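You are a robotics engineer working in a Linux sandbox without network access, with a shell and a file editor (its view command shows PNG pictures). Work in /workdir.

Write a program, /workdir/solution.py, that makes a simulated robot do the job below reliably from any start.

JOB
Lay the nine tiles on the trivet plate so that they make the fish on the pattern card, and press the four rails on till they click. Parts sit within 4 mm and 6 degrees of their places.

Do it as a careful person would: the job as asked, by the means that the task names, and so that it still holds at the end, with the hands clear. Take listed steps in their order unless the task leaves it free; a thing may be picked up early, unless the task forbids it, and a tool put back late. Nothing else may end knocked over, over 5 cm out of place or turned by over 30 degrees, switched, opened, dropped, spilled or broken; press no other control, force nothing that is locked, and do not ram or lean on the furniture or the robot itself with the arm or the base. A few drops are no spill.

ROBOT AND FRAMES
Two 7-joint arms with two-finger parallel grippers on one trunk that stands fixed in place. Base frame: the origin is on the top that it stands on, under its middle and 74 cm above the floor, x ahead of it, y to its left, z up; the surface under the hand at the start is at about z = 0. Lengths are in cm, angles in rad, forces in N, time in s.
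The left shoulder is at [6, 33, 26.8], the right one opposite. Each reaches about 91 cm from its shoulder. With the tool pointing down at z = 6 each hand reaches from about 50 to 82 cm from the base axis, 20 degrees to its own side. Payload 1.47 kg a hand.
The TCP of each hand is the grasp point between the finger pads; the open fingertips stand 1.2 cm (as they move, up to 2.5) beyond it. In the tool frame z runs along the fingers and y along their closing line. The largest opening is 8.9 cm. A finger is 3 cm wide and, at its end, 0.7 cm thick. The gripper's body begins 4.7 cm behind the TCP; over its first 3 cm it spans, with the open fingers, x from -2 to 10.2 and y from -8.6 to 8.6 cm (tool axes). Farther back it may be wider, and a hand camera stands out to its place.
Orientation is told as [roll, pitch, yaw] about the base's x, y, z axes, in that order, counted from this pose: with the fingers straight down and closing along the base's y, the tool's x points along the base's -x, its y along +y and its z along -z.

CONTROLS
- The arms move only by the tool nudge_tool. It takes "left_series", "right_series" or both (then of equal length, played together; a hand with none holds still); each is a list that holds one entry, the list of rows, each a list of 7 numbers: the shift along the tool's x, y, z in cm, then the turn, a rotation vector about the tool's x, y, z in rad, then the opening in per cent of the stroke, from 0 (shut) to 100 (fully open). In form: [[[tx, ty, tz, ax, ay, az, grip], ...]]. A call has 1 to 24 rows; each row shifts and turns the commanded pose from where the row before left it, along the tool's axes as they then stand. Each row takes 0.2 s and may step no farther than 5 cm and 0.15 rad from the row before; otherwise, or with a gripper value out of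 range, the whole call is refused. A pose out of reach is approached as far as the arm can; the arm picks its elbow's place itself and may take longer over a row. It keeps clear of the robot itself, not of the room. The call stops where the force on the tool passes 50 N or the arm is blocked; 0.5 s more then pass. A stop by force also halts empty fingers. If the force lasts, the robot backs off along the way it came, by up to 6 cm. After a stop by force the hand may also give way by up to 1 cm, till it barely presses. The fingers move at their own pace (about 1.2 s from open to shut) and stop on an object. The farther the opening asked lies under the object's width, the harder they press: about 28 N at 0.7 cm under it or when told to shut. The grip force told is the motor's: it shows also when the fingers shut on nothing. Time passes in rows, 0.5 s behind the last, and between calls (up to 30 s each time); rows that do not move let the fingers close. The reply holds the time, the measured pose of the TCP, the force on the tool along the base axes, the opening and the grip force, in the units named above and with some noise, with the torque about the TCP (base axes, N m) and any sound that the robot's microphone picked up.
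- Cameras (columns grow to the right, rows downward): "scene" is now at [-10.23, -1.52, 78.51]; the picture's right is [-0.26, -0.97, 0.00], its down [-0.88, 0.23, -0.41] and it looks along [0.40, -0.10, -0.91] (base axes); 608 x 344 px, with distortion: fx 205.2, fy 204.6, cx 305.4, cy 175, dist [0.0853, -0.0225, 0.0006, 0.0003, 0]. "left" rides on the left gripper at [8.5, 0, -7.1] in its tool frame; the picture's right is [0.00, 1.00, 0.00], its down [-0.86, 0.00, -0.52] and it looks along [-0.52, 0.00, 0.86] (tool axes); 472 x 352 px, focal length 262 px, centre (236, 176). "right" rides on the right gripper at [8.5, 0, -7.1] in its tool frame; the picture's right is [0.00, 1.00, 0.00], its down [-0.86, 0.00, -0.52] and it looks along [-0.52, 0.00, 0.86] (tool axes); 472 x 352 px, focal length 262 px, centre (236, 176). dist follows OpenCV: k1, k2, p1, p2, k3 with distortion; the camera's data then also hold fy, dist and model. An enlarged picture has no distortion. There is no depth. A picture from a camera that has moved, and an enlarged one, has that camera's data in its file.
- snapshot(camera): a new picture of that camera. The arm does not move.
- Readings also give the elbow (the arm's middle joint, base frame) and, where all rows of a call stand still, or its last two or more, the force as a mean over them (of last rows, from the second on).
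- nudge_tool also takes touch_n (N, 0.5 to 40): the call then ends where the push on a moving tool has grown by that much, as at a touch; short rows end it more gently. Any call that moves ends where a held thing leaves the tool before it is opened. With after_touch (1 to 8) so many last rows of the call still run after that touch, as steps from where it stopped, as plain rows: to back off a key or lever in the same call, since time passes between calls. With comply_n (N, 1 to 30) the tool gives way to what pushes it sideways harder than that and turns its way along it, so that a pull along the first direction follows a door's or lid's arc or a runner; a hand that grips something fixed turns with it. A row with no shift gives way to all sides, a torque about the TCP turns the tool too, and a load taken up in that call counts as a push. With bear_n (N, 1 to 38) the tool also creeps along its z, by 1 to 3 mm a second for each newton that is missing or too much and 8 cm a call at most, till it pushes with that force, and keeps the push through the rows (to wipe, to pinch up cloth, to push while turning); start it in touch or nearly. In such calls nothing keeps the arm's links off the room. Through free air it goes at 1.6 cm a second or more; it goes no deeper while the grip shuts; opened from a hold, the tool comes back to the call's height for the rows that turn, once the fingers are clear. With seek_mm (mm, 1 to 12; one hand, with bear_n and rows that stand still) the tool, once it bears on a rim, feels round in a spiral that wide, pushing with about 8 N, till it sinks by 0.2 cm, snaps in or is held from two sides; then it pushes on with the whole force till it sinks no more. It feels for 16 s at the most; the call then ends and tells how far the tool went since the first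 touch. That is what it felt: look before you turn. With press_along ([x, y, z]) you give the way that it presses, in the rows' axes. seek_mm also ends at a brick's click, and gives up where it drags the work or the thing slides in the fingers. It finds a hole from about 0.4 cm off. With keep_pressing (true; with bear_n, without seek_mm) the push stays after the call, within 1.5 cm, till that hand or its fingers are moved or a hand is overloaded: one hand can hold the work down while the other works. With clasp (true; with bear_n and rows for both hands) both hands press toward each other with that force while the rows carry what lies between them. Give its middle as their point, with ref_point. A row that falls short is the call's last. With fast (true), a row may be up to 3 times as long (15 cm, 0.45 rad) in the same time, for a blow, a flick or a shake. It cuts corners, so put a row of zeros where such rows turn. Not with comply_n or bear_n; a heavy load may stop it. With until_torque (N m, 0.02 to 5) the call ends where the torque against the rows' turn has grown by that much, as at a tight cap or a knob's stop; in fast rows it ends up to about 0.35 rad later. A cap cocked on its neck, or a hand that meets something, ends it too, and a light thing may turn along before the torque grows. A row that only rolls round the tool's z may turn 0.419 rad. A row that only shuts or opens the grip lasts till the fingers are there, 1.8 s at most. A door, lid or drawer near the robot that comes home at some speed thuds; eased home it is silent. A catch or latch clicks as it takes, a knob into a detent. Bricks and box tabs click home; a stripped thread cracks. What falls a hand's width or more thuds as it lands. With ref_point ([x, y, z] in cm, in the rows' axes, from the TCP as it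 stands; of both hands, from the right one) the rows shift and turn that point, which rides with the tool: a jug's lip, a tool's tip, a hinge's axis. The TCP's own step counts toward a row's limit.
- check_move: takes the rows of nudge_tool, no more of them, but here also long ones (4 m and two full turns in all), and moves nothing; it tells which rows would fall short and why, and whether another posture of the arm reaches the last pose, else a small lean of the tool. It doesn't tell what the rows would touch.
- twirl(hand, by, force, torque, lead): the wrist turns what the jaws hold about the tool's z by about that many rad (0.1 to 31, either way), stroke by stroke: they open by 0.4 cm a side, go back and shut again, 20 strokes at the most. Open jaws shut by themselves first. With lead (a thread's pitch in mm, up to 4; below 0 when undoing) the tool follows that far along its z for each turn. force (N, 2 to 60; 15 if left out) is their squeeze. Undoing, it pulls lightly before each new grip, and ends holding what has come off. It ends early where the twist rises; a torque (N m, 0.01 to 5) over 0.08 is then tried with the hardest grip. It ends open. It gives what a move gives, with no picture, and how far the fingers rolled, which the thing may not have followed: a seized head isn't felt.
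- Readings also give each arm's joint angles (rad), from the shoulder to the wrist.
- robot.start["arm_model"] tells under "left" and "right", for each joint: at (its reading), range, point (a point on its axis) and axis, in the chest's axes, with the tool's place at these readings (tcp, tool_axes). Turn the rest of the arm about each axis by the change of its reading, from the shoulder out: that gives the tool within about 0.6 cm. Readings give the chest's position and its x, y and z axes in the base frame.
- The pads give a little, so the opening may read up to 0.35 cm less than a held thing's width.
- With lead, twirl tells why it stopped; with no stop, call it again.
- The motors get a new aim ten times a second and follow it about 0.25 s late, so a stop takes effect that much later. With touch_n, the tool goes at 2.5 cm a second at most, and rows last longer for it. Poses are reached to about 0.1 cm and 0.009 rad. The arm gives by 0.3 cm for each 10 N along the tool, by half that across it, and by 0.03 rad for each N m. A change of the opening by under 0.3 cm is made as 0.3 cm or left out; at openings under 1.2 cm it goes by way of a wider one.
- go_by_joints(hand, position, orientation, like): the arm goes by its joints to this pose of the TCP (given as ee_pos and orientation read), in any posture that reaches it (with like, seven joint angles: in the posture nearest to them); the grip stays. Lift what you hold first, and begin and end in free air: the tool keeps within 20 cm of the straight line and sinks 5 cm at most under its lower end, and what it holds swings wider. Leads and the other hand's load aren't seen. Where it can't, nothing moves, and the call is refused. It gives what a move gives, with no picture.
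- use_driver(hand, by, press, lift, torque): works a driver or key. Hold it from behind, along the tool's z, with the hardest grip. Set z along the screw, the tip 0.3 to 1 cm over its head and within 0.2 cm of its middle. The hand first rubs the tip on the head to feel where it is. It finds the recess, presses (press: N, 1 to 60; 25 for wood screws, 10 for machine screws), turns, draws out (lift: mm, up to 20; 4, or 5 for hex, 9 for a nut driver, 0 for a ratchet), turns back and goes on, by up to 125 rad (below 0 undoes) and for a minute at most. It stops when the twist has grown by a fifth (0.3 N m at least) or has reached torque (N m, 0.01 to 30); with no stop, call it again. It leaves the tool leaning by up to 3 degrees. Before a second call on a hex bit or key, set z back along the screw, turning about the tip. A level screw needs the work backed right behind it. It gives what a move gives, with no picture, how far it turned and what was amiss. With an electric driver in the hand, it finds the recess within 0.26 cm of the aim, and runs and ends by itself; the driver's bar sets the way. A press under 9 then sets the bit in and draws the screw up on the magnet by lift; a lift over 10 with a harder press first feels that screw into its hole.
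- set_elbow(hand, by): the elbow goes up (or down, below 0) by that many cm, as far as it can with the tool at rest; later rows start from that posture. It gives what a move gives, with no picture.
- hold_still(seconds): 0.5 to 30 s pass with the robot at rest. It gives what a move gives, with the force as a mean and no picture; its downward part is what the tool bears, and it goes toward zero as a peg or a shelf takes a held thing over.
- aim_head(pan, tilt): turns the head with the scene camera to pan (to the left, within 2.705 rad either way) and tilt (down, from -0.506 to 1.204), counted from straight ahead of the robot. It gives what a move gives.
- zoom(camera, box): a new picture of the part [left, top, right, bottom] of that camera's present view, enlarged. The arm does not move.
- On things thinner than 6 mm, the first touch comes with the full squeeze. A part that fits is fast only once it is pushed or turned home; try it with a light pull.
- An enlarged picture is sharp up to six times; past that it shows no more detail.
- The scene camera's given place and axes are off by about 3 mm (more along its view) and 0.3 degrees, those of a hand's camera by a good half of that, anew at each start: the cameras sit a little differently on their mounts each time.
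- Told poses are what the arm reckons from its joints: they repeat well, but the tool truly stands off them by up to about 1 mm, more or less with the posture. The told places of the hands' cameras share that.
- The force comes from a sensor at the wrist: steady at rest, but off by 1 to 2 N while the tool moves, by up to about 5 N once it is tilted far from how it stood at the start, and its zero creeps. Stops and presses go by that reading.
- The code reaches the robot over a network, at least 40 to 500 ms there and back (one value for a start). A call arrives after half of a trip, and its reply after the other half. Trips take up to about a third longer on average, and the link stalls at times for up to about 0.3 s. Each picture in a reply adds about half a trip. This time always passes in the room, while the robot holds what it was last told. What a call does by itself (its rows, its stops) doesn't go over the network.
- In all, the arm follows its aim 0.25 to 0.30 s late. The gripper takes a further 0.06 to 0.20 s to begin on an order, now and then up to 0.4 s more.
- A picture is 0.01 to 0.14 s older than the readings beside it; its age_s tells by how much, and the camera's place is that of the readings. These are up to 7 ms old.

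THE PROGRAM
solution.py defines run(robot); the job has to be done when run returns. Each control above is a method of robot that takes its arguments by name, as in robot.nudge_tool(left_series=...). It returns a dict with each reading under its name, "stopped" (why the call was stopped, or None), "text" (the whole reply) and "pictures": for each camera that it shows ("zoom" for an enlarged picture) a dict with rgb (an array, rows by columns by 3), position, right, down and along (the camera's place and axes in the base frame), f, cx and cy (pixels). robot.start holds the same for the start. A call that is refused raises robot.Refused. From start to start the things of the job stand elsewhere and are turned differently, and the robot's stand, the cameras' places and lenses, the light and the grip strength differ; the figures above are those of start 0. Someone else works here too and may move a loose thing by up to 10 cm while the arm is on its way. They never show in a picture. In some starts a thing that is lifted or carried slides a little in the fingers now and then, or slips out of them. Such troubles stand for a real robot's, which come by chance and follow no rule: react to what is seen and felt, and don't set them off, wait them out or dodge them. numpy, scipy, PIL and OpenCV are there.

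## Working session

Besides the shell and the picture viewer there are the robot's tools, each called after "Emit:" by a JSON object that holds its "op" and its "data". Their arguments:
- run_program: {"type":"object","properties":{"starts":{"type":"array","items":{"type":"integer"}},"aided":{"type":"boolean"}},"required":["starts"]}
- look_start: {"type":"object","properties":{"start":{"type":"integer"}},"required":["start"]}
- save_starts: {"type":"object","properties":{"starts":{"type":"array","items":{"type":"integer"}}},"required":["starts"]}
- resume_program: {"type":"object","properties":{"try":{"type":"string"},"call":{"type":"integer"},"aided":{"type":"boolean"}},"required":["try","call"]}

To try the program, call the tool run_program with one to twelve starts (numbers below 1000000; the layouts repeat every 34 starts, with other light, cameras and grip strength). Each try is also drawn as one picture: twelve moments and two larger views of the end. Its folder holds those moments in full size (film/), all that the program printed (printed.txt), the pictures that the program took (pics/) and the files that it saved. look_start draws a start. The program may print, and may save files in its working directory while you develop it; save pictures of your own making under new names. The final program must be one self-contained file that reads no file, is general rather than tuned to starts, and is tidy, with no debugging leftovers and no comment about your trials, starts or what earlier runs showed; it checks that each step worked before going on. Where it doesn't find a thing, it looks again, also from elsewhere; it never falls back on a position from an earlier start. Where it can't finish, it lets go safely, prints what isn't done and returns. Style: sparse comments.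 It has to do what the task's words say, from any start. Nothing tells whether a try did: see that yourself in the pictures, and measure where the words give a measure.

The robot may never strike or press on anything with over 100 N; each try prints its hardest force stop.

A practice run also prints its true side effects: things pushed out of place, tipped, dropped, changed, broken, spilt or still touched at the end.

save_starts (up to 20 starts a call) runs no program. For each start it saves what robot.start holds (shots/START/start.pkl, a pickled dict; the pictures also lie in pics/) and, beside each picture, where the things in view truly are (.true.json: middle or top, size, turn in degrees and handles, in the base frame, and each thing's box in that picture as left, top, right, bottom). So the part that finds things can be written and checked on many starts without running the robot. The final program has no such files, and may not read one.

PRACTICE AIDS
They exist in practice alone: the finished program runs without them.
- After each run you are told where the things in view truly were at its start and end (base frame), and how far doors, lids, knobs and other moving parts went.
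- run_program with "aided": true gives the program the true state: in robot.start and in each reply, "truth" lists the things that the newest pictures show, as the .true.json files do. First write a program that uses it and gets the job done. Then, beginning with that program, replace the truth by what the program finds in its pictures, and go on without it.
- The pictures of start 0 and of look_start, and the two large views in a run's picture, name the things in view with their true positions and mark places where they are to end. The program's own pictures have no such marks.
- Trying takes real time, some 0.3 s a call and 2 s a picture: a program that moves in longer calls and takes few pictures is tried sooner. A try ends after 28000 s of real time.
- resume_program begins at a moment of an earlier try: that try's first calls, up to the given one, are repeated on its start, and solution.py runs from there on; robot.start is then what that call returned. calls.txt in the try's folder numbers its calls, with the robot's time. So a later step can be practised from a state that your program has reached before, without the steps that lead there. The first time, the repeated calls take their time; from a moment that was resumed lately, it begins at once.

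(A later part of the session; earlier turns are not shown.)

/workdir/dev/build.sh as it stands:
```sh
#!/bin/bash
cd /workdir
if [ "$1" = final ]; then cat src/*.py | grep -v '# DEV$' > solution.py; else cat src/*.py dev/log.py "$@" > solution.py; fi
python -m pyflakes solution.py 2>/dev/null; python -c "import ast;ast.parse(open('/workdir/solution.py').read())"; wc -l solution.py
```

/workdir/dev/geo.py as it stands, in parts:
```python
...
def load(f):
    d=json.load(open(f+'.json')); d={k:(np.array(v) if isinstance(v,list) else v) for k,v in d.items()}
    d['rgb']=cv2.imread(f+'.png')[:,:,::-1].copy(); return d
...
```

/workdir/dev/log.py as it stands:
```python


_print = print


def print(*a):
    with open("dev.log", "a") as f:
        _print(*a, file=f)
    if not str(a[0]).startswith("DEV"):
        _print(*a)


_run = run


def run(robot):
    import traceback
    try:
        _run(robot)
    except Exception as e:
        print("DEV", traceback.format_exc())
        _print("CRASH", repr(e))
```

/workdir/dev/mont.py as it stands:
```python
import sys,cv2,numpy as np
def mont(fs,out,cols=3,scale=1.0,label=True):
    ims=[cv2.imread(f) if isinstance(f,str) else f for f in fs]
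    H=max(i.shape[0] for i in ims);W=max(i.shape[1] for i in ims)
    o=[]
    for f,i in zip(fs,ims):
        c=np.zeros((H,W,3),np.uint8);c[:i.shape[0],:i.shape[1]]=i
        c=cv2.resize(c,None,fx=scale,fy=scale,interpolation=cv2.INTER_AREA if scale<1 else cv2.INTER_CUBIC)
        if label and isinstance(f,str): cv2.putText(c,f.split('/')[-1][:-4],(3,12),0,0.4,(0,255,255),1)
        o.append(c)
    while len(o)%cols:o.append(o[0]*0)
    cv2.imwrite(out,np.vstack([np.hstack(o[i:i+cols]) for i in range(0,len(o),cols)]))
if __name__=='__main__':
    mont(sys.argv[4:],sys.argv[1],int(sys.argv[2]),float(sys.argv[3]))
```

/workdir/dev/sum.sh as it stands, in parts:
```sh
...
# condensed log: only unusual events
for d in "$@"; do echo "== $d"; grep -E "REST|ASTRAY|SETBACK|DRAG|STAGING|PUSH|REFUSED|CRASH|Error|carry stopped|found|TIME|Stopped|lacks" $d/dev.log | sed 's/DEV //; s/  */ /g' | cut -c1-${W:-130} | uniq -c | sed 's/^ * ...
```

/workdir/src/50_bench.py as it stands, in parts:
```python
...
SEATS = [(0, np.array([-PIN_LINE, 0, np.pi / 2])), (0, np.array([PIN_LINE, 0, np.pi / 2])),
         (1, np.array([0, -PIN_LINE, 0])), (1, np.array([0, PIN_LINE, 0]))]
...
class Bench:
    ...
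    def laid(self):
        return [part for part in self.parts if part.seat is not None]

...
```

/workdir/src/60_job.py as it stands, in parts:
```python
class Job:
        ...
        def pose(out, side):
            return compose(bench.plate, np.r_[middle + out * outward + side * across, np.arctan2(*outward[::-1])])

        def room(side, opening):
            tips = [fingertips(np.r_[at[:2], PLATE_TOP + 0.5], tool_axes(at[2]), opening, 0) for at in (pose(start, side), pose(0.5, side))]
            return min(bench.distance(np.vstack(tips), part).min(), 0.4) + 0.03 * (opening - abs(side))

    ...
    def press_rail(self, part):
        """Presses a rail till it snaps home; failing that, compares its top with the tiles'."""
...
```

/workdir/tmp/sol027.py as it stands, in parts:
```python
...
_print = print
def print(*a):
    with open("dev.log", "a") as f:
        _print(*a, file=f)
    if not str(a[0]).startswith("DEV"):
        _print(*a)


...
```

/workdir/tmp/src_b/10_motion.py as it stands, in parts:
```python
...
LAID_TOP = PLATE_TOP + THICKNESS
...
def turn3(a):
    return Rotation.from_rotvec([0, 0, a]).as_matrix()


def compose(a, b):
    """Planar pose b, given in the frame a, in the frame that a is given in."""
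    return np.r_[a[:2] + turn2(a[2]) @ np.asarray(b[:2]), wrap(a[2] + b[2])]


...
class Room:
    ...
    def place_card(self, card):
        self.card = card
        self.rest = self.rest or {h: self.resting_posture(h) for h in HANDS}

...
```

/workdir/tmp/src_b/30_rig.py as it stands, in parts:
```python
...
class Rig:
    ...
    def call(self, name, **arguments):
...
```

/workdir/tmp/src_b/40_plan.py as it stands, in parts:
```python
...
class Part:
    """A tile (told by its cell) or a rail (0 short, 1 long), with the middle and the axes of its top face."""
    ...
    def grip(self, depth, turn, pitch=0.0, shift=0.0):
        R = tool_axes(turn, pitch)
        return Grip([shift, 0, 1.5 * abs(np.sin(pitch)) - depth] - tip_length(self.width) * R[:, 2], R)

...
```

```bash
cd /workdir && cat > dev/rocktest.py <<'E'


def _run(robot):
    import pickle
    if "arm_model" not in robot.start:
        robot.start["arm_model"] = pickle.load(open("/workdir/shots/112/start.pkl", "rb"))["arm_model"]
    job = Job(robot)
    b = job.bench
    is112 = robot.start["right_ee_pos"][2] < 15
    b.room.place_card(np.array([64.5, -24.1, -1.48] if is112 else [65.3, 17.3, -1.553]))
    b.plate, b.plate_known = np.array([34.013, -20.054, -1.569] if is112 else [37.152, 24.152, -1.624]), True
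    hand = "right" if is112 else "left"
    b.working, b.calibrated = {hand}, {hand}
    job.rig.grip[hand] = 30
    q = compose(b.plate, SEATS[2][1])
    part = Part(np.r_[q[:2], LAID_TOP], turn3(q[2]), rail=1)
    part.seat = SEATS[2][1]
    b.parts.append(part)
    job.rig.call("hold_still", seconds=8)
    _print("go")
    job.press_rail(part)
    _print(part.clicked)
    _print(open("dev.log").read())
E
dev/build.sh dev/rocktest.py
```

```text
2207 solution.py
```

Emit:
{"op": "resume_program", "data": {"try": "runs/037_start112", "call": 326}}

```text
start 112: the program ran to its end; ended at 691 s after 9 calls; force stops 0; side effects: none; picture: runs/038_start112/film.png
truly, at the start (base frame, cm): trivet plate middle [35.8, -20.0, 1.0], turned -90.0 degrees; sgraffito tile middle [29.4, 4.4, 0.6], turned 115.0 degrees; sgraffito tile middle [28.3, 17.9, 0.6], turned 44.0 degrees; sgraffito tile middle [35.1, -42.7, 0.6], turned 28.0 degrees; sgraffito tile middle [25.1, -4.7, 0.6], turned 98.0 degrees; sgraffito tile middle [34.3, -59.4, 0.6], turned 34.0 degrees; sgraffito tile middle [17.0, -23.7, 0.6], turned -172.0 degrees; sgraffito tile middle [9.6, 2.2, 0.6], turned 28.0 degrees; sgraffito tile middle [16.6, -9.2, 0.6], turned 58.0 degrees; long rail middle [38.8, 16.0, 0.6], turned -96.0 degrees; short rail middle [57.6, 5.7, 0.6], turned -72.0 degrees; long rail middle [35.0, -34.1, 0.6], turned -10.0 degrees; short rail middle [43.4, -47.1, 0.6], turned -18.0 degrees; pattern card middle [64.5, -24.1, 13.3], turned -85.0 degrees
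truly, at the end (base frame, cm): trivet plate middle [35.8, -20.0, 1.0], turned -90.0 degrees; sgraffito tile middle [39.1, -15.0, 1.5], turned -90.0 degrees; sgraffito tile middle [39.1, -20.0, 1.5], turned -90.0 degrees; sgraffito tile middle [39.1, -25.1, 1.5], turned -90.0 degrees; sgraffito tile middle [34.1, -15.0, 1.5], turned -90.0 degrees; sgraffito tile middle [34.1, -20.0, 1.5], turned -90.0 degrees; sgraffito tile middle [34.1, -25.1, 1.5], turned -90.0 degrees; sgraffito tile middle [29.1, -15.0, 1.5], turned -90.0 degrees; sgraffito tile middle [29.1, -20.0, 1.5], turned -90.0 degrees; sgraffito tile middle [29.0, -25.0, 1.5], turned -90.0 degrees; long rail middle [38.8, 16.0, 0.6], turned -96.0 degrees; short rail middle [34.0, -11.3, 1.5], turned -90.0 degrees; long rail middle [25.3, -20.0, 1.5], turned 90.0 degrees; short rail middle [34.0, -28.8, 1.5], turned 90.0 degrees; pattern card middle [64.5, -24.1, 13.3], turned -85.0 degrees
go
True
DEV press 8 0.14 0.13 [-2.7, -1.5, 7.6] None
DEV press 16 0.14 0.12 [-4.2, -1.0, 15.7] None
DEV heard snap nudge_tool 689.2
DEV press 24 0.14 0.01 [-4.4, -3.0, 22.2] snap
```

Emit:
{"op": "resume_program", "data": {"try": "runs/037_start84", "call": 363}}

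```text
start 84: the program ran to its end; ended at 734 s after 11 calls; force stops 0; side effects: none; picture: runs/039_start84/film.png
truly, at the start (base frame, cm): trivet plate middle [38.9, 24.0, 1.0], turned -93.0 degrees; sgraffito tile middle [28.6, -15.1, 0.6], turned 89.0 degrees; sgraffito tile middle [16.7, 23.8, 0.6], turned -125.0 degrees; sgraffito tile middle [56.1, -9.7, 0.6], turned -23.0 degrees; sgraffito tile middle [21.3, 31.7, 0.6], turned 101.0 degrees; sgraffito tile middle [30.3, -2.9, 0.6], turned -108.0 degrees; sgraffito tile middle [18.1, 3.9, 0.6], turned -38.0 degrees; sgraffito tile middle [32.2, 49.1, 0.6], turned -84.0 degrees; long rail middle [39.2, 49.0, 0.6], turned 82.0 degrees; short rail middle [48.0, 48.0, 0.6], turned 155.0 degrees; long rail middle [40.2, -9.9, 0.6], turned -72.0 degrees; short rail middle [49.6, -0.4, 0.6], turned 3.0 degrees; pattern card middle [65.3, 17.3, 13.3], turned -89.0 degrees
truly, at the end (base frame, cm): trivet plate middle [38.9, 24.0, 1.0], turned -93.0 degrees; sgraffito tile middle [42.6, 29.0, 1.5], turned -93.0 degrees; sgraffito tile middle [42.4, 24.0, 1.5], turned -93.0 degrees; sgraffito tile middle [42.0, 19.0, 1.5], turned -93.0 degrees; sgraffito tile middle [37.6, 29.3, 1.5], turned -93.0 degrees; sgraffito tile middle [37.3, 24.3, 1.5], turned -93.0 degrees; sgraffito tile middle [37.0, 19.3, 1.5], turned -93.0 degrees; sgraffito tile middle [32.5, 29.4, 1.5], turned -93.0 degrees; sgraffito tile middle [32.1, 24.4, 1.5], turned -93.0 degrees; sgraffito tile middle [31.9, 19.3, 1.5], turned -94.0 degrees; long rail middle [28.4, 24.6, 1.5], turned 87.0 degrees; short rail middle [37.6, 32.8, 1.5], turned 87.0 degrees; long rail middle [40.2, -9.9, 0.6], turned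 -72.0 degrees; short rail middle [36.7, 15.4, 1.5], turned 87.0 degrees; pattern card middle [65.3, 17.3, 13.3], turned -89.0 degrees
go
True
DEV rocked 0.15 0.02 0.08 [0.4, 1.5, 7.1] None
DEV press 8 0.72 0.08 [0.4, -0.8, 6.9] None
DEV press 16 0.72 0.1 [-3.3, 0.8, 16.0] None
DEV heard snap nudge_tool 732.4
DEV press 24 0.72 -0.03 [-3.3, 3.5, 23.5] snap
```

```bash
cd /workdir && cat > dev/misplace.py <<'E'


_lower = Job.lower
_state = {}


def _bad_lower(self, pose):
    bench, part = self.bench, self.held[0]
    if not _state:
        rng = np.random.default_rng(int(abs(self.rig.robot.start["left_ee_pos"][0] * 1000 + self.rig.robot.start["right_ee_pos"][1] * 777)))
        _state["at"] = {int(rng.integers(9, 11)): 1, int(rng.choice([11, 12, 12])): 1}
        _state["rng"] = rng
    if part.rail is not None and _state["at"].pop(len(bench.laid()), 0):
        out = _state["rng"].choice([0.35, 0.5, 0.5, 0.8, -0.4])
        print("DEV MISPLACE found", len(bench.laid()), out, self.rig.state["t"])
        _lower(self, pose + np.r_[pose[:2] / np.linalg.norm(pose[:2]) * out, 0])
        return 0.7
    return _lower(self, pose)


Job.lower = _bad_lower
E
dev/build.sh dev/misplace.py
```

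```text
2205 solution.py
```

Emit:
{"op": "run_program", "data": {"starts": [111,113,116,119,121,99]}}

```text
start 111: the program ran to its end; ended at 852 s after 490 calls; force stops 0; side effects: none; picture: runs/040_start111/film.png
truly, at the start (base frame, cm): trivet plate middle [41.5, -15.1, 1.0], turned -53.0 degrees; sgraffito tile middle [42.4, -51.8, 0.6], turned 33.0 degrees; sgraffito tile middle [11.0, -4.9, 0.6], turned 177.0 degrees; sgraffito tile middle [25.1, -5.9, 0.6], turned -62.0 degrees; sgraffito tile middle [54.5, -40.9, 0.6], turned 174.0 degrees; sgraffito tile middle [21.4, -20.0, 0.6], turned -48.0 degrees; sgraffito tile middle [59.6, -21.5, 0.6], turned 11.0 degrees; sgraffito tile middle [33.5, -38.5, 0.6], turned -12.0 degrees; sgraffito tile middle [9.5, 7.6, 0.6], turned 112.0 degrees; sgraffito tile middle [22.7, -34.9, 0.6], turned 117.0 degrees; long rail middle [23.5, 7.4, 0.6], turned -46.0 degrees; short rail middle [27.6, 12.4, 0.6], turned -124.0 degrees; long rail middle [49.0, -34.7, 0.6], turned -126.0 degrees; short rail middle [63.7, -38.5, 0.6], turned 37.0 degrees; pattern card middle [63.1, -2.5, 13.3], turned -44.0 degrees
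truly, at the end (base frame, cm): trivet plate middle [41.5, -15.1, 1.0], turned -53.0 degrees; sgraffito tile middle [40.9, -9.1, 1.5], turned -53.0 degrees; sgraffito tile middle [44.0, -13.1, 1.5], turned -53.0 degrees; sgraffito tile middle [47.0, -17.1, 1.5], turned -53.0 degrees; sgraffito tile middle [37.0, -12.2, 1.5], turned -53.0 degrees; sgraffito tile middle [40.1, -16.2, 1.5], turned -53.0 degrees; sgraffito tile middle [43.1, -20.2, 1.5], turned -53.0 degrees; sgraffito tile middle [33.0, -15.2, 1.5], turned -53.0 degrees; sgraffito tile middle [36.1, -19.2, 1.5], turned -53.0 degrees; sgraffito tile middle [39.1, -23.2, 1.5], turned -53.0 degrees; long rail middle [47.1, -10.9, 1.5], turned -53.0 degrees; short rail middle [34.8, -9.2, 1.5], turned 127.0 degrees; long rail middle [33.1, -21.4, 1.5], turned -53.0 degrees; short rail middle [45.4, -23.1, 1.5], turned -53.0 degrees
Setback: tile 2 is not in the fingers.
The fish is laid and the four rails are pressed on.

start 113: the program ran to its end; ended at 1380 s after 839 calls; force stops 0; side effects: none; picture: runs/040_start113/film.png
truly, at the start (base frame, cm): trivet plate middle [29.5, -11.9, 1.0], turned 2.0 degrees; sgraffito tile middle [35.2, -50.6, 0.6], turned -17.0 degrees; sgraffito tile middle [23.2, 20.4, 0.6], turned 115.0 degrees; sgraffito tile middle [34.7, 24.8, 0.6], turned -41.0 degrees; sgraffito tile middle [30.0, -40.8, 0.6], turned 88.0 degrees; sgraffito tile middle [34.6, 9.7, 0.6], turned -70.0 degrees; sgraffito tile middle [45.0, -19.5, 0.6], turned -154.0 degrees; sgraffito tile middle [10.5, -19.5, 0.6], turned -114.0 degrees; sgraffito tile middle [11.5, -1.7, 0.6], turned 46.0 degrees; sgraffito tile middle [34.6, 33.4, 0.6], turned -137.0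 degrees; long rail middle [46.2, 5.5, 0.6], turned -88.0 degrees; short rail middle [54.5, 22.0, 0.6], turned 24.0 degrees; long rail middle [44.1, -37.6, 0.6], turned -82.0 degrees; short rail middle [55.8, -42.2, 0.6], turned 50.0 degrees; pattern card middle [61.6, -9.7, 13.3], turned -90.0 degrees
truly, at the end (base frame, cm): trivet plate middle [29.5, -11.9, 1.0], turned 2.0 degrees; sgraffito tile middle [24.3, -8.8, 1.5], turned 2.0 degrees; sgraffito tile middle [29.3, -8.8, 1.5], turned 2.0 degrees; sgraffito tile middle [34.4, -8.6, 1.5], turned 2.0 degrees; sgraffito tile middle [24.6, -13.9, 1.5], turned 2.0 degrees; sgraffito tile middle [29.6, -13.8, 1.5], turned 2.0 degrees; sgraffito tile middle [34.7, -13.6, 1.5], turned 2.0 degrees; sgraffito tile middle [24.7, -19.0, 1.5], turned 2.0 degrees; sgraffito tile middle [29.7, -18.8, 1.5], turned 2.0 degrees; sgraffito tile middle [34.7, -18.6, 1.5], turned 2.0 degrees; long rail middle [29.2, -3.3, 2.0], turned 1.0 degrees; short rail middle [38.3, -13.4, 1.5], turned 2.0 degrees; long rail middle [29.9, -22.4, 1.5], turned 2.0 degrees; short rail middle [20.9, -14.0, 1.5], turned -178.0 degrees
Setback: tile 1 is not in the fingers.
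Setback: tile 3 is not in the fingers.
Setback: tile 7 is not in the fingers.
Setback: a short rail does not sit on its pins.
Setback: a long rail is not in the fingers.
Setback: a long rail is not in the fingers.
Setback: a long rail is not in the fingers.
Setback: there is no room to push tile 1.
Setback: there is no room to push tile 1.
Setback: there is no room to push tile 1.
Setback: there is no room to push tile 1.
Setback: there is no room to push tile 1.
Setback: there is no room to push tile 1.
Setback: a long rail is not in the fingers.
Setback: a long rail is not where it was seen.
Setback: a long rail is not where it was seen.
Setback: a long rail is not where it was seen.
Setback: a long rail is not in the fingers.
Setback: a long rail is not in the fingers.
Setback: a long rail is not where it was seen.
Setback: a long rail is not where it was seen.
Setback: a long rail is not where it was seen.
Not done: 1 of the rails are not pressed on.

start 116: the program ran to its end; ended at 1235 s after 780 calls; force stops 0; side effects: none; picture: runs/040_start116/film.png
truly, at the start (base frame, cm): trivet plate middle [42.8, 15.6, 1.0], turned 45.0 degrees; sgraffito tile middle [25.0, 10.9, 0.6], turned 91.0 degrees; sgraffito tile middle [41.6, 39.6, 0.6], turned 38.0 degrees; sgraffito tile middle [52.5, 40.5, 0.6], turned -33.0 degrees; sgraffito tile middle [19.6, 3.4, 0.6], turned -34.0 degrees; sgraffito tile middle [41.7, 59.9, 0.6], turned -86.0 degrees; sgraffito tile middle [29.3, 33.4, 0.6], turned 72.0 degrees; sgraffito tile middle [15.2, 21.9, 0.6], turned -46.0 degrees; sgraffito tile middle [55.0, 56.4, 0.6], turned -139.0 degrees; sgraffito tile middle [55.2, 28.2, 0.6], turned 94.0 degrees; long rail middle [65.5, 49.0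, 0.6], turned -144.0 degrees; short rail middle [74.1, 26.8, 0.6], turned -174.0 degrees; long rail middle [22.1, -3.1, 0.6], turned -134.0 degrees; short rail middle [24.8, -11.6, 0.6], turned -22.0 degrees; pattern card middle [57.5, -5.1, 13.3], turned -132.0 degrees
truly, at the end (base frame, cm): trivet plate middle [42.8, 15.6, 1.0], turned 45.0 degrees; sgraffito tile middle [37.0, 14.2, 1.5], turned 45.0 degrees; sgraffito tile middle [40.6, 17.8, 1.5], turned 44.0 degrees; sgraffito tile middle [44.1, 21.4, 1.5], turned 44.0 degrees; sgraffito tile middle [40.4, 10.6, 1.5], turned 45.0 degrees; sgraffito tile middle [44.0, 14.1, 1.5], turned 44.0 degrees; sgraffito tile middle [47.6, 17.7, 1.5], turned 45.0 degrees; sgraffito tile middle [44.0, 7.2, 1.5], turned 45.0 degrees; sgraffito tile middle [47.6, 10.7, 1.5], turned 45.0 degrees; sgraffito tile middle [51.2, 14.2, 1.5], turned 45.0 degrees; long rail middle [36.9, 21.7, 2.0], turned -135.0 degrees; short rail middle [50.3, 20.4, 1.5], turned 45.0 degrees; long rail middle [50.2, 8.0, 1.5], turned -135.0 degrees; short rail middle [37.8, 8.1, 1.5], turned -135.0 degrees
Setback: tile 4 is not in the fingers.
Setback: a short rail is not in the fingers.
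Setback: a long rail is not in the fingers.
Setback: a long rail is not in the fingers.
Setback: a long rail is not where it was seen.
Setback: a long rail is not in the fingers.
Setback: a long rail is not in the fingers.
Setback: there is no room to push tile 1.
Setback: there is no room to push tile 1.
Setback: there is no room to push tile 1.
Setback: there is no room to push tile 1.
Setback: there is no room to push tile 1.
Setback: there is no room to push tile 3.
Setback: there is no room to push tile 3.
Setback: there is no room to push tile 3.
Setback: there is no room to push tile 3.
Setback: there is no room to push tile 3.
Setback: there is no room to push tile 3.
Setback: a long rail is not in the fingers.
Setback: a long rail is not where it was seen.
Setback: a long rail is not in the fingers.
Setback: a long rail is not where it was seen.
Not done: 1 of the rails are not pressed on.

start 119: the program ran to its end; ended at 1797 s after 1023 calls; force stops 0; side effects: none; picture: runs/040_start119/film.png
truly, at the start (base frame, cm): trivet plate middle [30.5, -9.2, 1.0], turned -137.0 degrees; sgraffito tile middle [15.9, -20.7, 0.6], turned 38.0 degrees; sgraffito tile middle [12.6, 3.4, 0.6], turned -109.0 degrees; sgraffito tile middle [25.4, -26.2, 0.6], turned -105.0 degrees; sgraffito tile middle [45.8, -29.4, 0.6], turned -73.0 degrees; sgraffito tile middle [2.2, -18.8, 0.6], turned 66.0 degrees; sgraffito tile middle [59.2, -35.2, 0.6], turned 124.0 degrees; sgraffito tile middle [48.3, -41.3, 0.6], turned -118.0 degrees; sgraffito tile middle [-4.6, 11.8, 0.6], turned -156.0 degrees; sgraffito tile middle [35.8, 7.5, 0.6], turned 32.0 degrees; long rail middle [18.2, 12.5, 0.6], turned -45.0 degrees; short rail middle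 [29.9, 25.6, 0.6], turned 111.0 degrees; long rail middle [34.8, -41.0, 0.6], turned -53.0 degrees; short rail middle [56.7, -20.2, 0.6], turned -139.0 degrees; pattern card middle [55.5, 10.5, 13.3], turned -45.0 degrees
truly, at the end (base frame, cm): trivet plate middle [30.5, -9.2, 1.0], turned -137.0 degrees; sgraffito tile middle [36.5, -8.1, 1.5], turned -137.0 degrees; sgraffito tile middle [32.8, -11.5, 1.5], turned -136.0 degrees; sgraffito tile middle [29.1, -15.0, 1.5], turned -136.0 degrees; sgraffito tile middle [33.0, -4.4, 1.5], turned -136.0 degrees; sgraffito tile middle [29.3, -7.8, 1.5], turned -136.0 degrees; sgraffito tile middle [25.7, -11.3, 1.5], turned -136.0 degrees; sgraffito tile middle [29.5, -0.8, 1.5], turned -137.0 degrees; sgraffito tile middle [25.9, -4.2, 1.5], turned -136.0 degrees; sgraffito tile middle [22.2, -7.7, 1.5], turned -136.0 degrees; long rail middle [23.3, -1.6, 1.5], turned 44.0 degrees; short rail middle [22.9, -13.9, 1.5], turned -137.0 degrees; long rail middle [38.0, -15.9, 1.5], turned 43.0 degrees; short rail middle [35.6, -2.0, 1.5], turned 43.0 degrees
Setback: the fingers did not get down round a short rail.
Setback: a long rail is not where it was seen.
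Setback: a long rail is not where it was seen.
Setback: a long rail is not where it was seen.
Setback: a long rail is not where it was seen.
Setback: a long rail is not where it was seen.
Setback: a long rail is not where it was seen.
Setback: a long rail is not where it was seen.
Setback: a long rail is not where it was seen.
Setback: a long rail is not where it was seen.
Setback: a long rail is not where it was seen.
Setback: a long rail is not where it was seen.
Setback: a long rail is not where it was seen.
Not done: 1 of the rails are not pressed on.

start 121: the program ran to its end; ended at 935 s after 523 calls; force stops 1, the hardest at 50 N; side effects: none; picture: runs/040_start121/film.png
truly, at the start (base frame, cm): trivet plate middle [40.4, -20.1, 1.0], turned 100.0 degrees; sgraffito tile middle [29.2, -41.5, 0.6], turned -152.0 degrees; sgraffito tile middle [19.1, -6.3, 0.6], turned -157.0 degrees; sgraffito tile middle [39.0, 20.6, 0.6], turned 83.0 degrees; sgraffito tile middle [32.9, -55.4, 0.6], turned 7.0 degrees; sgraffito tile middle [21.9, 7.9, 0.6], turned 19.0 degrees; sgraffito tile middle [17.6, -29.1, 0.6], turned -155.0 degrees; sgraffito tile middle [12.7, 19.7, 0.6], turned 154.0 degrees; sgraffito tile middle [48.0, -0.6, 0.6], turned -30.0 degrees; long rail middle [34.5, 2.5, 0.6], turned -65.0 degrees; short rail middle [56.9, 9.5, 0.6], turned 106.0 degrees; long rail middle [40.1, -43.2, 0.6], turned -90.0 degrees; short rail middle [53.0, -49.0, 0.6], turned 97.0 degrees; pattern card middle [64.9, -20.0, 13.3], turned -90.0 degrees
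truly, at the end (base frame, cm): trivet plate middle [40.4, -20.1, 1.0], turned 100.0 degrees; sgraffito tile middle [38.2, -25.7, 1.5], turned 100.0 degrees; sgraffito tile middle [37.3, -20.7, 1.5], turned 100.0 degrees; sgraffito tile middle [36.4, -15.8, 1.5], turned 100.0 degrees; sgraffito tile middle [43.1, -24.9, 1.5], turned 100.0 degrees; sgraffito tile middle [42.3, -20.0, 1.5], turned 100.0 degrees; sgraffito tile middle [41.4, -15.0, 1.5], turned 100.0 degrees; sgraffito tile middle [48.0, -23.9, 1.5], turned 100.0 degrees; sgraffito tile middle [47.2, -18.9, 1.5], turned 100.0 degrees; sgraffito tile middle [46.4, -14.0, 1.5], turned 100.0 degrees; long rail middle [33.6, -21.3, 1.5], turned -80.0 degrees; short rail middle [40.7, -11.2, 1.5], turned -80.0 degrees; long rail middle [50.8, -18.3, 1.5], turned -80.0 degrees; short rail middle [43.7, -28.4, 1.5], turned 100.0 degrees
Setback: tile 6 came down on something.
Setback: a short rail does not sit on its pins.
The fish is laid and the four rails are pressed on.

start 99: the program ran to its end; ended at 842 s after 494 calls; force stops 0; side effects: none; picture: runs/040_start99/film.png
truly, at the start (base frame, cm): trivet plate middle [35.5, -21.7, 1.0], turned -88.0 degrees; sgraffito tile middle [46.6, -39.6, 0.6], turned 97.0 degrees; sgraffito tile middle [12.4, -16.7, 0.6], turned 173.0 degrees; sgraffito tile middle [20.5, 0.3, 0.6], turned -172.0 degrees; sgraffito tile middle [34.3, -54.7, 0.6], turned -8.0 degrees; sgraffito tile middle [17.4, -28.8, 0.6], turned -63.0 degrees; sgraffito tile middle [48.1, -49.1, 0.6], turned -61.0 degrees; sgraffito tile middle [26.8, 22.6, 0.6], turned 174.0 degrees; sgraffito tile middle [14.7, 9.4, 0.6], turned -162.0 degrees; long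 rail middle [39.8, 8.2, 0.6], turned -54.0 degrees; short rail middle [29.5, 9.8, 0.6], turned -173.0 degrees; short rail middle [51.3, -25.6, 0.6], turned -173.0 degrees; pattern card middle [64.8, -22.3, 13.3], turned -91.0 degrees
truly, at the end (base frame, cm): trivet plate middle [35.5, -21.7, 1.0], turned -88.0 degrees; sgraffito tile middle [38.6, -16.5, 1.5], turned -88.0 degrees; sgraffito tile middle [38.8, -21.5, 1.5], turned -87.0 degrees; sgraffito tile middle [39.0, -26.6, 1.5], turned -87.0 degrees; sgraffito tile middle [33.5, -16.8, 1.5], turned -88.0 degrees; sgraffito tile middle [33.8, -21.8, 1.5], turned -88.0 degrees; sgraffito tile middle [34.0, -26.8, 1.5], turned -87.0 degrees; sgraffito tile middle [28.4, -17.0, 1.5], turned -87.0 degrees; sgraffito tile middle [28.7, -22.0, 1.5], turned -87.0 degrees; sgraffito tile middle [29.0, -27.0, 1.5], turned -88.0 degrees; long rail middle [42.4, -21.4, 1.5], turned -88.0 degrees; short rail middle [33.3, -13.1, 1.5], turned -87.0 degrees; long rail middle [24.9, -22.2, 1.5], turned -88.0 degrees; short rail middle [34.1, -30.6, 1.5], turned -87.0 degrees
The fish is laid and the four rails are pressed on.
```

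```bash
cd /workdir; for s in 113 116 119; do echo == $s; tac runs/040_start$s/dev.log | sed '/MISPLACE/q' | tac | grep -vE "DEV (chart|plate|head survey)|^Setback" | sed 's/DEV //; s/  */ /g' | cut -c1-120 | head -42; done
```

```text
== 113
MISPLACE found 12 0.5 908.4
lowered 0.7 0.1 0 0 [-0.3, 0.2, -0.7]
BARE a long rail [0. 8.75 3.14159265]
plan a long rail [29.2 -3.3 3. ] None t 920.1
STAGING [30. 18. -2.3] right 0.4 8.5 0.0 [0. 0. 1.6]
refind [1.5 0.09 1.32] 0.02 [-0.9 0. ]
plan a long rail [30.6 -3.2 4.3] None t 934.7
STAGING [30. 18. -2.3] right 0.4 8.5 0.0 [0. 0. 1.6]
refind [0.51 0.02 0.32] 0.01 [-0.3 0. ]
plan a long rail [31.2 -3.2 4.6] None t 937.1
STAGING [30. 18. -2.3] right 0.4 8.5 0.0 [0. 0. 1.6]
refind [ 0.03 -0. 0.03] 0.0 [-0.3 -0. ]
gripped 0.36 0.0 [ 0.05 -0. 0.08] depth 0.82
SETBACK a long rail is not in the fingers 945.5 
found a long rail [28.7 -3.1 3.9] [0. 0.] ON EDGE
plan a long rail [28.7 -3.1 3.9] None t 975.5
STAGING [30. 18. 0.8] right 0.4 8.5 0.0 [0. 0. 1.6]
refind [ 2.01 -0.09 0.45] 0.01 [ 0.6 -0. ]
plan a long rail [30.7 -3.2 4.4] None t 982.0
STAGING [30. 18. 0.8] right 1.4 8.5 0.0 [-3.5 0. 1.6]
refind [-0.23 -0.01 0.17] 0.02 [ 1.5 -0. ]
gripped 0.44 0.1 [-0.02 -0.05 0.01] depth 0.89
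SETBACK a long rail is not in the fingers 990.4 
found a long rail [28.7 -3.1 3.9] [0. 0.] ON EDGE
plan a long rail [28.7 -3.1 3.9] None t 1019.5
STAGING [30. 18. 0.8] right 0.4 8.5 0.0 [0. 0. 1.6]
refind [ 1.99 -0.11 0.59] 0.02 [ 1.1 -0. ]
plan a long rail [30.7 -3.2 4.5] None t 1026.1
STAGING [30. 18. 0.8] right 1.5 8.5 0.0 [3.5 0. 1.6]
refind [-1.49 -0.01 0.04] 0.0 [1.4 0. ]
gripped 0.47 0.0 [0.02 0.02 0.03] depth 0.88
SETBACK a long rail is not in the fingers 1034.7 
found a long rail [29.5 -3.1 3.9] [0. 0.] ON EDGE
SETBACK there is no room to push tile 1 1064.7 
SETBACK there is no room to push tile 1 1064.7 
SETBACK there is no room to push tile 1 1064.7 
SETBACK there is no room to push tile 1 1064.7 
SETBACK there is no room to push tile 1 1064.7 
SETBACK there is no room to push tile 1 1064.7 
plan a long rail [29.5 -3.1 3.9] None t 1064.7
STAGING [30. 18. -2.3] right 0.4 8.5 0.0 [0. 0. 1.6]
refind [ 1.41 -0.15 0.57] 0.01 [-0.4 0. ]
== 116
MISPLACE found 12 0.5 887.4
lowered 0.7 0.1 0 0 [0.0, -0.3, 0.4]
BARE a long rail [0. 8.75 0. ]
found a long rail [37. 21.7 3.1] [0. 0.] ON EDGE
plan a long rail [37. 21.7 3.1] None t 916.0
STAGING [42. 36. 6.3] left 0.3 8.0 0.0 [0. 0. 1.6]
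refind [1.02 1.05 1.19] 0.01 [0.7 0. ]
plan a long rail [38. 22.7 4.3] None t 925.0
STAGING [42. 36. 6.3] left 0.3 8.5 0.0 [0. 0. 1.6]
refind [0.18 0.25 0.21] 0.01 [ 0.3 -0. ]
gripped 0.48 0.1 [ 0.03 -0.06 -0.05] depth 0.95
SETBACK a long rail is not in the fingers 932.5 
found a long rail [36.9 21.7 3.1] [0. 0.] ON EDGE
plan a long rail [36.9 21.7 3.1] None t 942.0
STAGING [42. 36. 6.3] left 0.3 8.3 0.0 [0. 0. 1.6]
refind [1.16 1.15 1.22] 0.0 [-0.1 0. ]
plan a long rail [38.1 22.9 4.3] None t 947.1
STAGING [42. 36. 6.3] left 1.3 8.5 0.0 [3.5 0. 1.6]
refind [0.28 0.26 0.21] 0.01 [ 0.8 -0. ]
gripped 0.41 0.1 [-0.02 0.03 -0.04] depth 0.94
SETBACK a long rail is not in the fingers 954.6 
found a long rail [36.4 21.7 4.3] [0. 0.] ON EDGE
plan a long rail [36.4 21.7 4.3] None t 981.8
STAGING [42. 36. 6.3] left 0.4 8.5 0.0 [0. 0. 1.6]
SETBACK a long rail is not where it was seen 986.8 
found a long rail [36.9 21.7 3.1] [0. 0.] ON EDGE
plan a long rail [36.9 21.7 3.1] None t 1011.1
STAGING [42. 36. 6.3] left 1.4 6.6 0.0 [3.5 0. 1.6]
refind [0.13 0.16 1.2 ] 0.0 [0. 0.]
plan a long rail [37. 21.8 4.3] None t 1016.0
STAGING [42. 36. 3.1] left 1.5 8.5 0.0 [-3.5 0. 1.6]
refind [-0.14 -0.12 0.44] 0.01 [-0.4 0. ]
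plan a long rail [36.9 21.7 4.7] None t 1021.3
STAGING [42. 36. 6.3] left 1.4 8.5 0.0 [3.5 0. 1.6]
refind [ 0.19 0.14 -0.24] 0.02 [0.5 0. ]
gripped 0.41 0.0 [ 0.12 -0.03 0.05] depth 0.85
SETBACK a long rail is not in the fingers 1032.0 
found a long rail [36.9 21.7 3.1] [0. 0.] ON EDGE
plan a long rail [36.9 21.7 3.1] None t 1061.0
STAGING [42. 36. 6.3] left 2.8 5.4 0.25 [-4.9 -0. 1.9]
refind [0.39 0.41 1.04] 0.07 [ 4.1 -0. ]
plan a long rail [37.3 22.1 4.2] None t 1066.2
== 119
MISPLACE found 12 0.8 994.4
lowered 0.7 0.1 0 0 [-0.2, -0.3, 0.4]
BARE a long rail [0. 8.75 3.14159265]
plan a long rail [ 35.8 -14.5 4.1] None t 1005.0
STAGING [ 42. -30. 6.3] right 0.2 8.5 0.0 [0. 0. 1.6]
SETBACK a long rail is not where it was seen 1010.9 
found a long rail [ 35.9 -14.5 1.2] [0. 0.] 
plan a long rail [ 35.9 -14.5 1.2] None t 1062.2
DRAG a long rail [ 3.9 -3.9] left 8.4 [ 0. 0. -1.]
SETBACK a long rail is not where it was seen 1074.3 
found a long rail [ 35.7 -14.8 1.2] [0. 0.] 
plan a long rail [ 35.7 -14.8 1.2] None t 1127.6
DRAG a long rail [ 3.9 -3.9] left 8.4 [ 0. 0. -1.]
SETBACK a long rail is not where it was seen 1139.5 
found a long rail [ 36.1 -15.5 1.2] [0. 0.] 
plan a long rail [ 36.1 -15.5 1.2] None t 1145.0
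DRAG a long rail [ 3.9 -3.9] left 8.4 [ 0. 0. -1.]
SETBACK a long rail is not where it was seen 1151.8 
found a long rail [ 36.1 -15.4 1.2] [0. 0.] 
plan a long rail [ 36.1 -15.4 1.2] None t 1157.6
DRAG a long rail [ 3.9 -3.9] left 8.4 [ 0. 0. -1.]
refind [0.31 0.37 2.34] 0.11 [4. 0.1]
plan a long rail [ 36.4 -15. 3.5] None t 1162.8
STAGING [ 42. -30. 5.6] right 1.4 6.0 0.0 [-3.5 0. 1.6]
DRAG a long rail [-0. -3.5] left 10.8 [-0.07 -0. -1. ]
SETBACK a long rail is not where it was seen 1168.7 
REFUSED right [-0.92 -1.5 -0.01 2.86 -0.01 1.24 0.02] [-1.39 -0.91 0.04 2.5 0.04 1.55 0.33] [ 12. -55. 31.] 2
found a long rail [ 35.9 -14.5 1.2] [0. 0.] 
plan a long rail [ 35.9 -14.5 1.2] None t 1225.6
DRAG a long rail [ 3.9 -3.9] left 8.4 [ 0. 0. -1.]
SETBACK a long rail is not where it was seen 1237.5 
found a long rail [ 36. -14.9 1.9] [0. 0.] 
plan a long rail [ 36. -14.9 1.9] None t 1287.2
STAGING [ 42. -30. 6.3] right 10.5 0.7 0.0 [3.5 0. 1.6]
DRAG a long rail [ 3.9 -3.9] left 9.1 [ 0. 0. -1.]
SETBACK a long rail is not where it was seen 1299.9 
found a long rail [ 35.9 -14.5 1.2] [0. 0.] 
plan a long rail [ 35.9 -14.5 1.2] None t 1353.5
DRAG a long rail [ 3.9 -3.9] left 8.4 [ 0. 0. -1.]
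SETBACK a long rail is not where it was seen 1367.2 
found a long rail [ 36.1 -15.4 1.2] [0. 0.] 
plan a long rail [ 36.1 -15.4 1.2] None t 1372.2
```

```bash
cd /workdir && cat dev/pics.py; python dev/pics.py runs/040_start113 910 940; python dev/pics.py runs/040_start119 996 1080;  python dev/pics.py runs/040_start116 890 930
```

```text
import sys,glob
d=sys.argv[1]
pics=[f.split('/')[-1] for f in sorted(glob.glob(d+'/pics/*.png'),key=lambda f:int(f.split('/')[-1].split('_')[0])) if '/000_' not in f]
calls=[l.split() for l in open(d+'/calls.txt') if 'snapshot' in l or 'zoom' in l]
lo,hi=(float(sys.argv[2]),float(sys.argv[3])) if len(sys.argv)>2 else (0,1e9)
print(len(pics),len(calls))
for p,c in zip(pics,calls):
    if lo<=float(c[1])<=hi: print(p,c[0],c[1])
249 249
549_left.png 497 920.3
556_right.png 503 934.9
558_right.png 505 937.4
560_right.png 507 939.8
283 283
563_right.png 509 1005.3
566_right.png 512 1011.3
569_right.png 515 1016.7
573_scene.png 519 1024.5
574_zoom.png 520 1025.0
575_zoom.png 521 1025.6
576_zoom.png 522 1026.1
577_zoom.png 523 1026.7
578_zoom.png 524 1027.3
579_zoom.png 525 1027.8
580_zoom.png 526 1028.4
581_zoom.png 527 1028.9
582_zoom.png 528 1029.5
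585_right.png 531 1034.0
588_right.png 534 1038.3
590_right.png 536 1040.6
592_right.png 538 1044.8
594_right.png 540 1047.6
597_right.png 543 1053.1
600_right.png 546 1057.4
603_right.png 549 1062.5
609_left.png 555 1074.7
216 216
571_left.png 519 896.8
574_left.png 521 900.0
579_scene.png 526 908.1
580_zoom.png 527 908.2
581_zoom.png 528 908.5
582_zoom.png 529 908.6
583_zoom.png 530 908.9
584_zoom.png 531 909.1
585_zoom.png 532 909.3
586_zoom.png 533 909.5
587_zoom.png 534 909.7
588_zoom.png 535 909.9
591_left.png 538 914.4
593_left.png 540 916.1
597_left.png 544 925.1
599_left.png 546 927.1
```

```bash
cd /workdir && A=runs/040_start113/pics; B=runs/040_start119/pics; C=runs/040_start116/pics; python dev/mont.py tmp/m.png 3 1 $A/549_left.png $A/556_right.png $C/597_left.png $B/563_right.png $B/566_right.png $B/569_right.png $B/603_right.png $B/609_left.png $C/571_left.png
```

```text
(no output)
```

View /workdir/tmp/m.png

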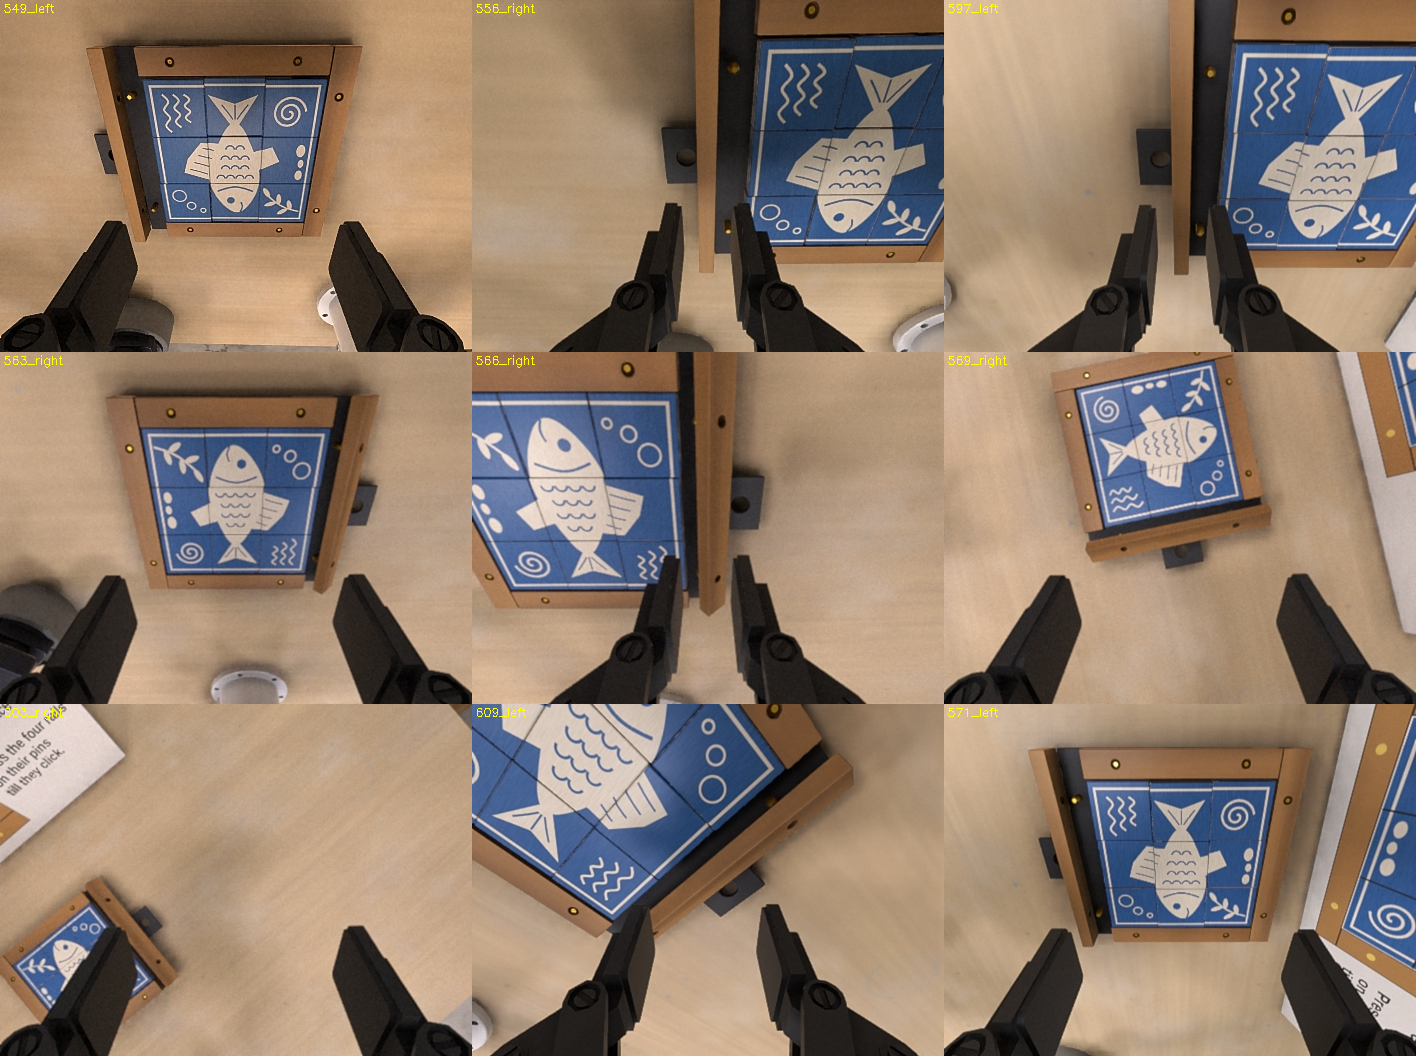

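```bash
cd /workdir && for s in 121 ; do echo == $s; grep -B9 -A14 -E "SETBACK" runs/040_start$s/dev.log | grep -vE "DEV (chart|plate|head survey)|^Setback" | sed 's/DEV //; s/  */ /g' | cut -c1-140 ; done; grep -i -E "stop|50" runs/040_start121/calls.txt | grep -v " s nudge_tool$\| s snapshot$\| s go_by_joints$" | head; cat runs/040_start121/printed.txt
```

```text
== 121
refind [ 0.24 -0.29 -0. ] 0.0 [0. 0.]
gripped 4.99 20.0 [0.07 0.03 0.1 ] depth 0.5
plan tile 6 [27. -6. 1.2] ('right', 0.4, 7.4, 0) t 188.0
refind [-0.11 -0.05 0. ] 0.01 [0. 0.]
gripped 4.99 27.5 [ 0.01 -0. 0.11] depth 0.79
held 0.99 [-0.06 -0.04 -0.08] [0. 0.3 0.2] [-0.3 -0.4]
lowered 1.24
SETBACK tile 6 came down on something 222.0 
plan tile 6 [26.9 -6. 1.2] ('right', 0.4, 7.4, 0) t 240.9
refind [-0.03 0.03 -0. ] 0.0 [0. 0.]
gripped 4.99 20.5 [-0.02 -0.06 -0.08] depth 0.98
held 0.99 [-0.11 -0.09 -0.05] [ 0.3 -0. 0.1] [-0.2 -0.1]
lowered 0.09
plan tile 8 [12.8 19.9 1.2] ('right', 1.2, 3.5, 0) t 271.6
refind [-0.03 -0.24 -0. ] 0.0 [0. 0.]
gripped 4.99 20.3 [ 0.1 0.01 -0.07] depth 0.97
--
rocked 0.15 0.15 1.15 [-1.1, 2.3, 6.6] None
rocked -0.15 0.03 1.17 [-1.1, -2.0, 7.4] None
rocked 0.3 0.06 1.17 [-0.2, 1.9, 4.7] None
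rocked -0.3 -0.15 1.15 [0.0, -1.8, 4.9] None
rocked 0.45 0.38 1.15 [-0.2, 1.4, 5.8] None
rocked -0.45 -0.35 1.15 [-0.4, -1.8, 4.2] None
SETBACK a short rail does not sit on its pins 517.1 
found a short rail [ 43.4 -28. 1.9] [0. 0.] 
rocked 0.15 0.04 1.16 [-2.6, 1.9, 7.8] None
rocked -0.15 0.04 1.16 [0.6, -1.7, 6.3] None
rocked 0.3 0.12 1.15 [0.6, 2.8, 6.1] None
rocked -0.3 -0.14 1.18 [-1.2, -2.0, 7.0] None
rocked 0.45 0.35 0.13 [-0.2, 0.6, 0.7] None
press 8 1.17 0.09 [-1.7, 0.2, 7.5] None
press 16 1.17 0.08 [-3.0, -0.1, 13.7] None
heard snap nudge_tool 559.3
press 24 1.17 0.0 [-4.6, 0.8, 23.4] snap
Setback: tile 6 came down on something.
Setback: a short rail does not sit on its pins.
The fish is laid and the four rails are pressed on.
```

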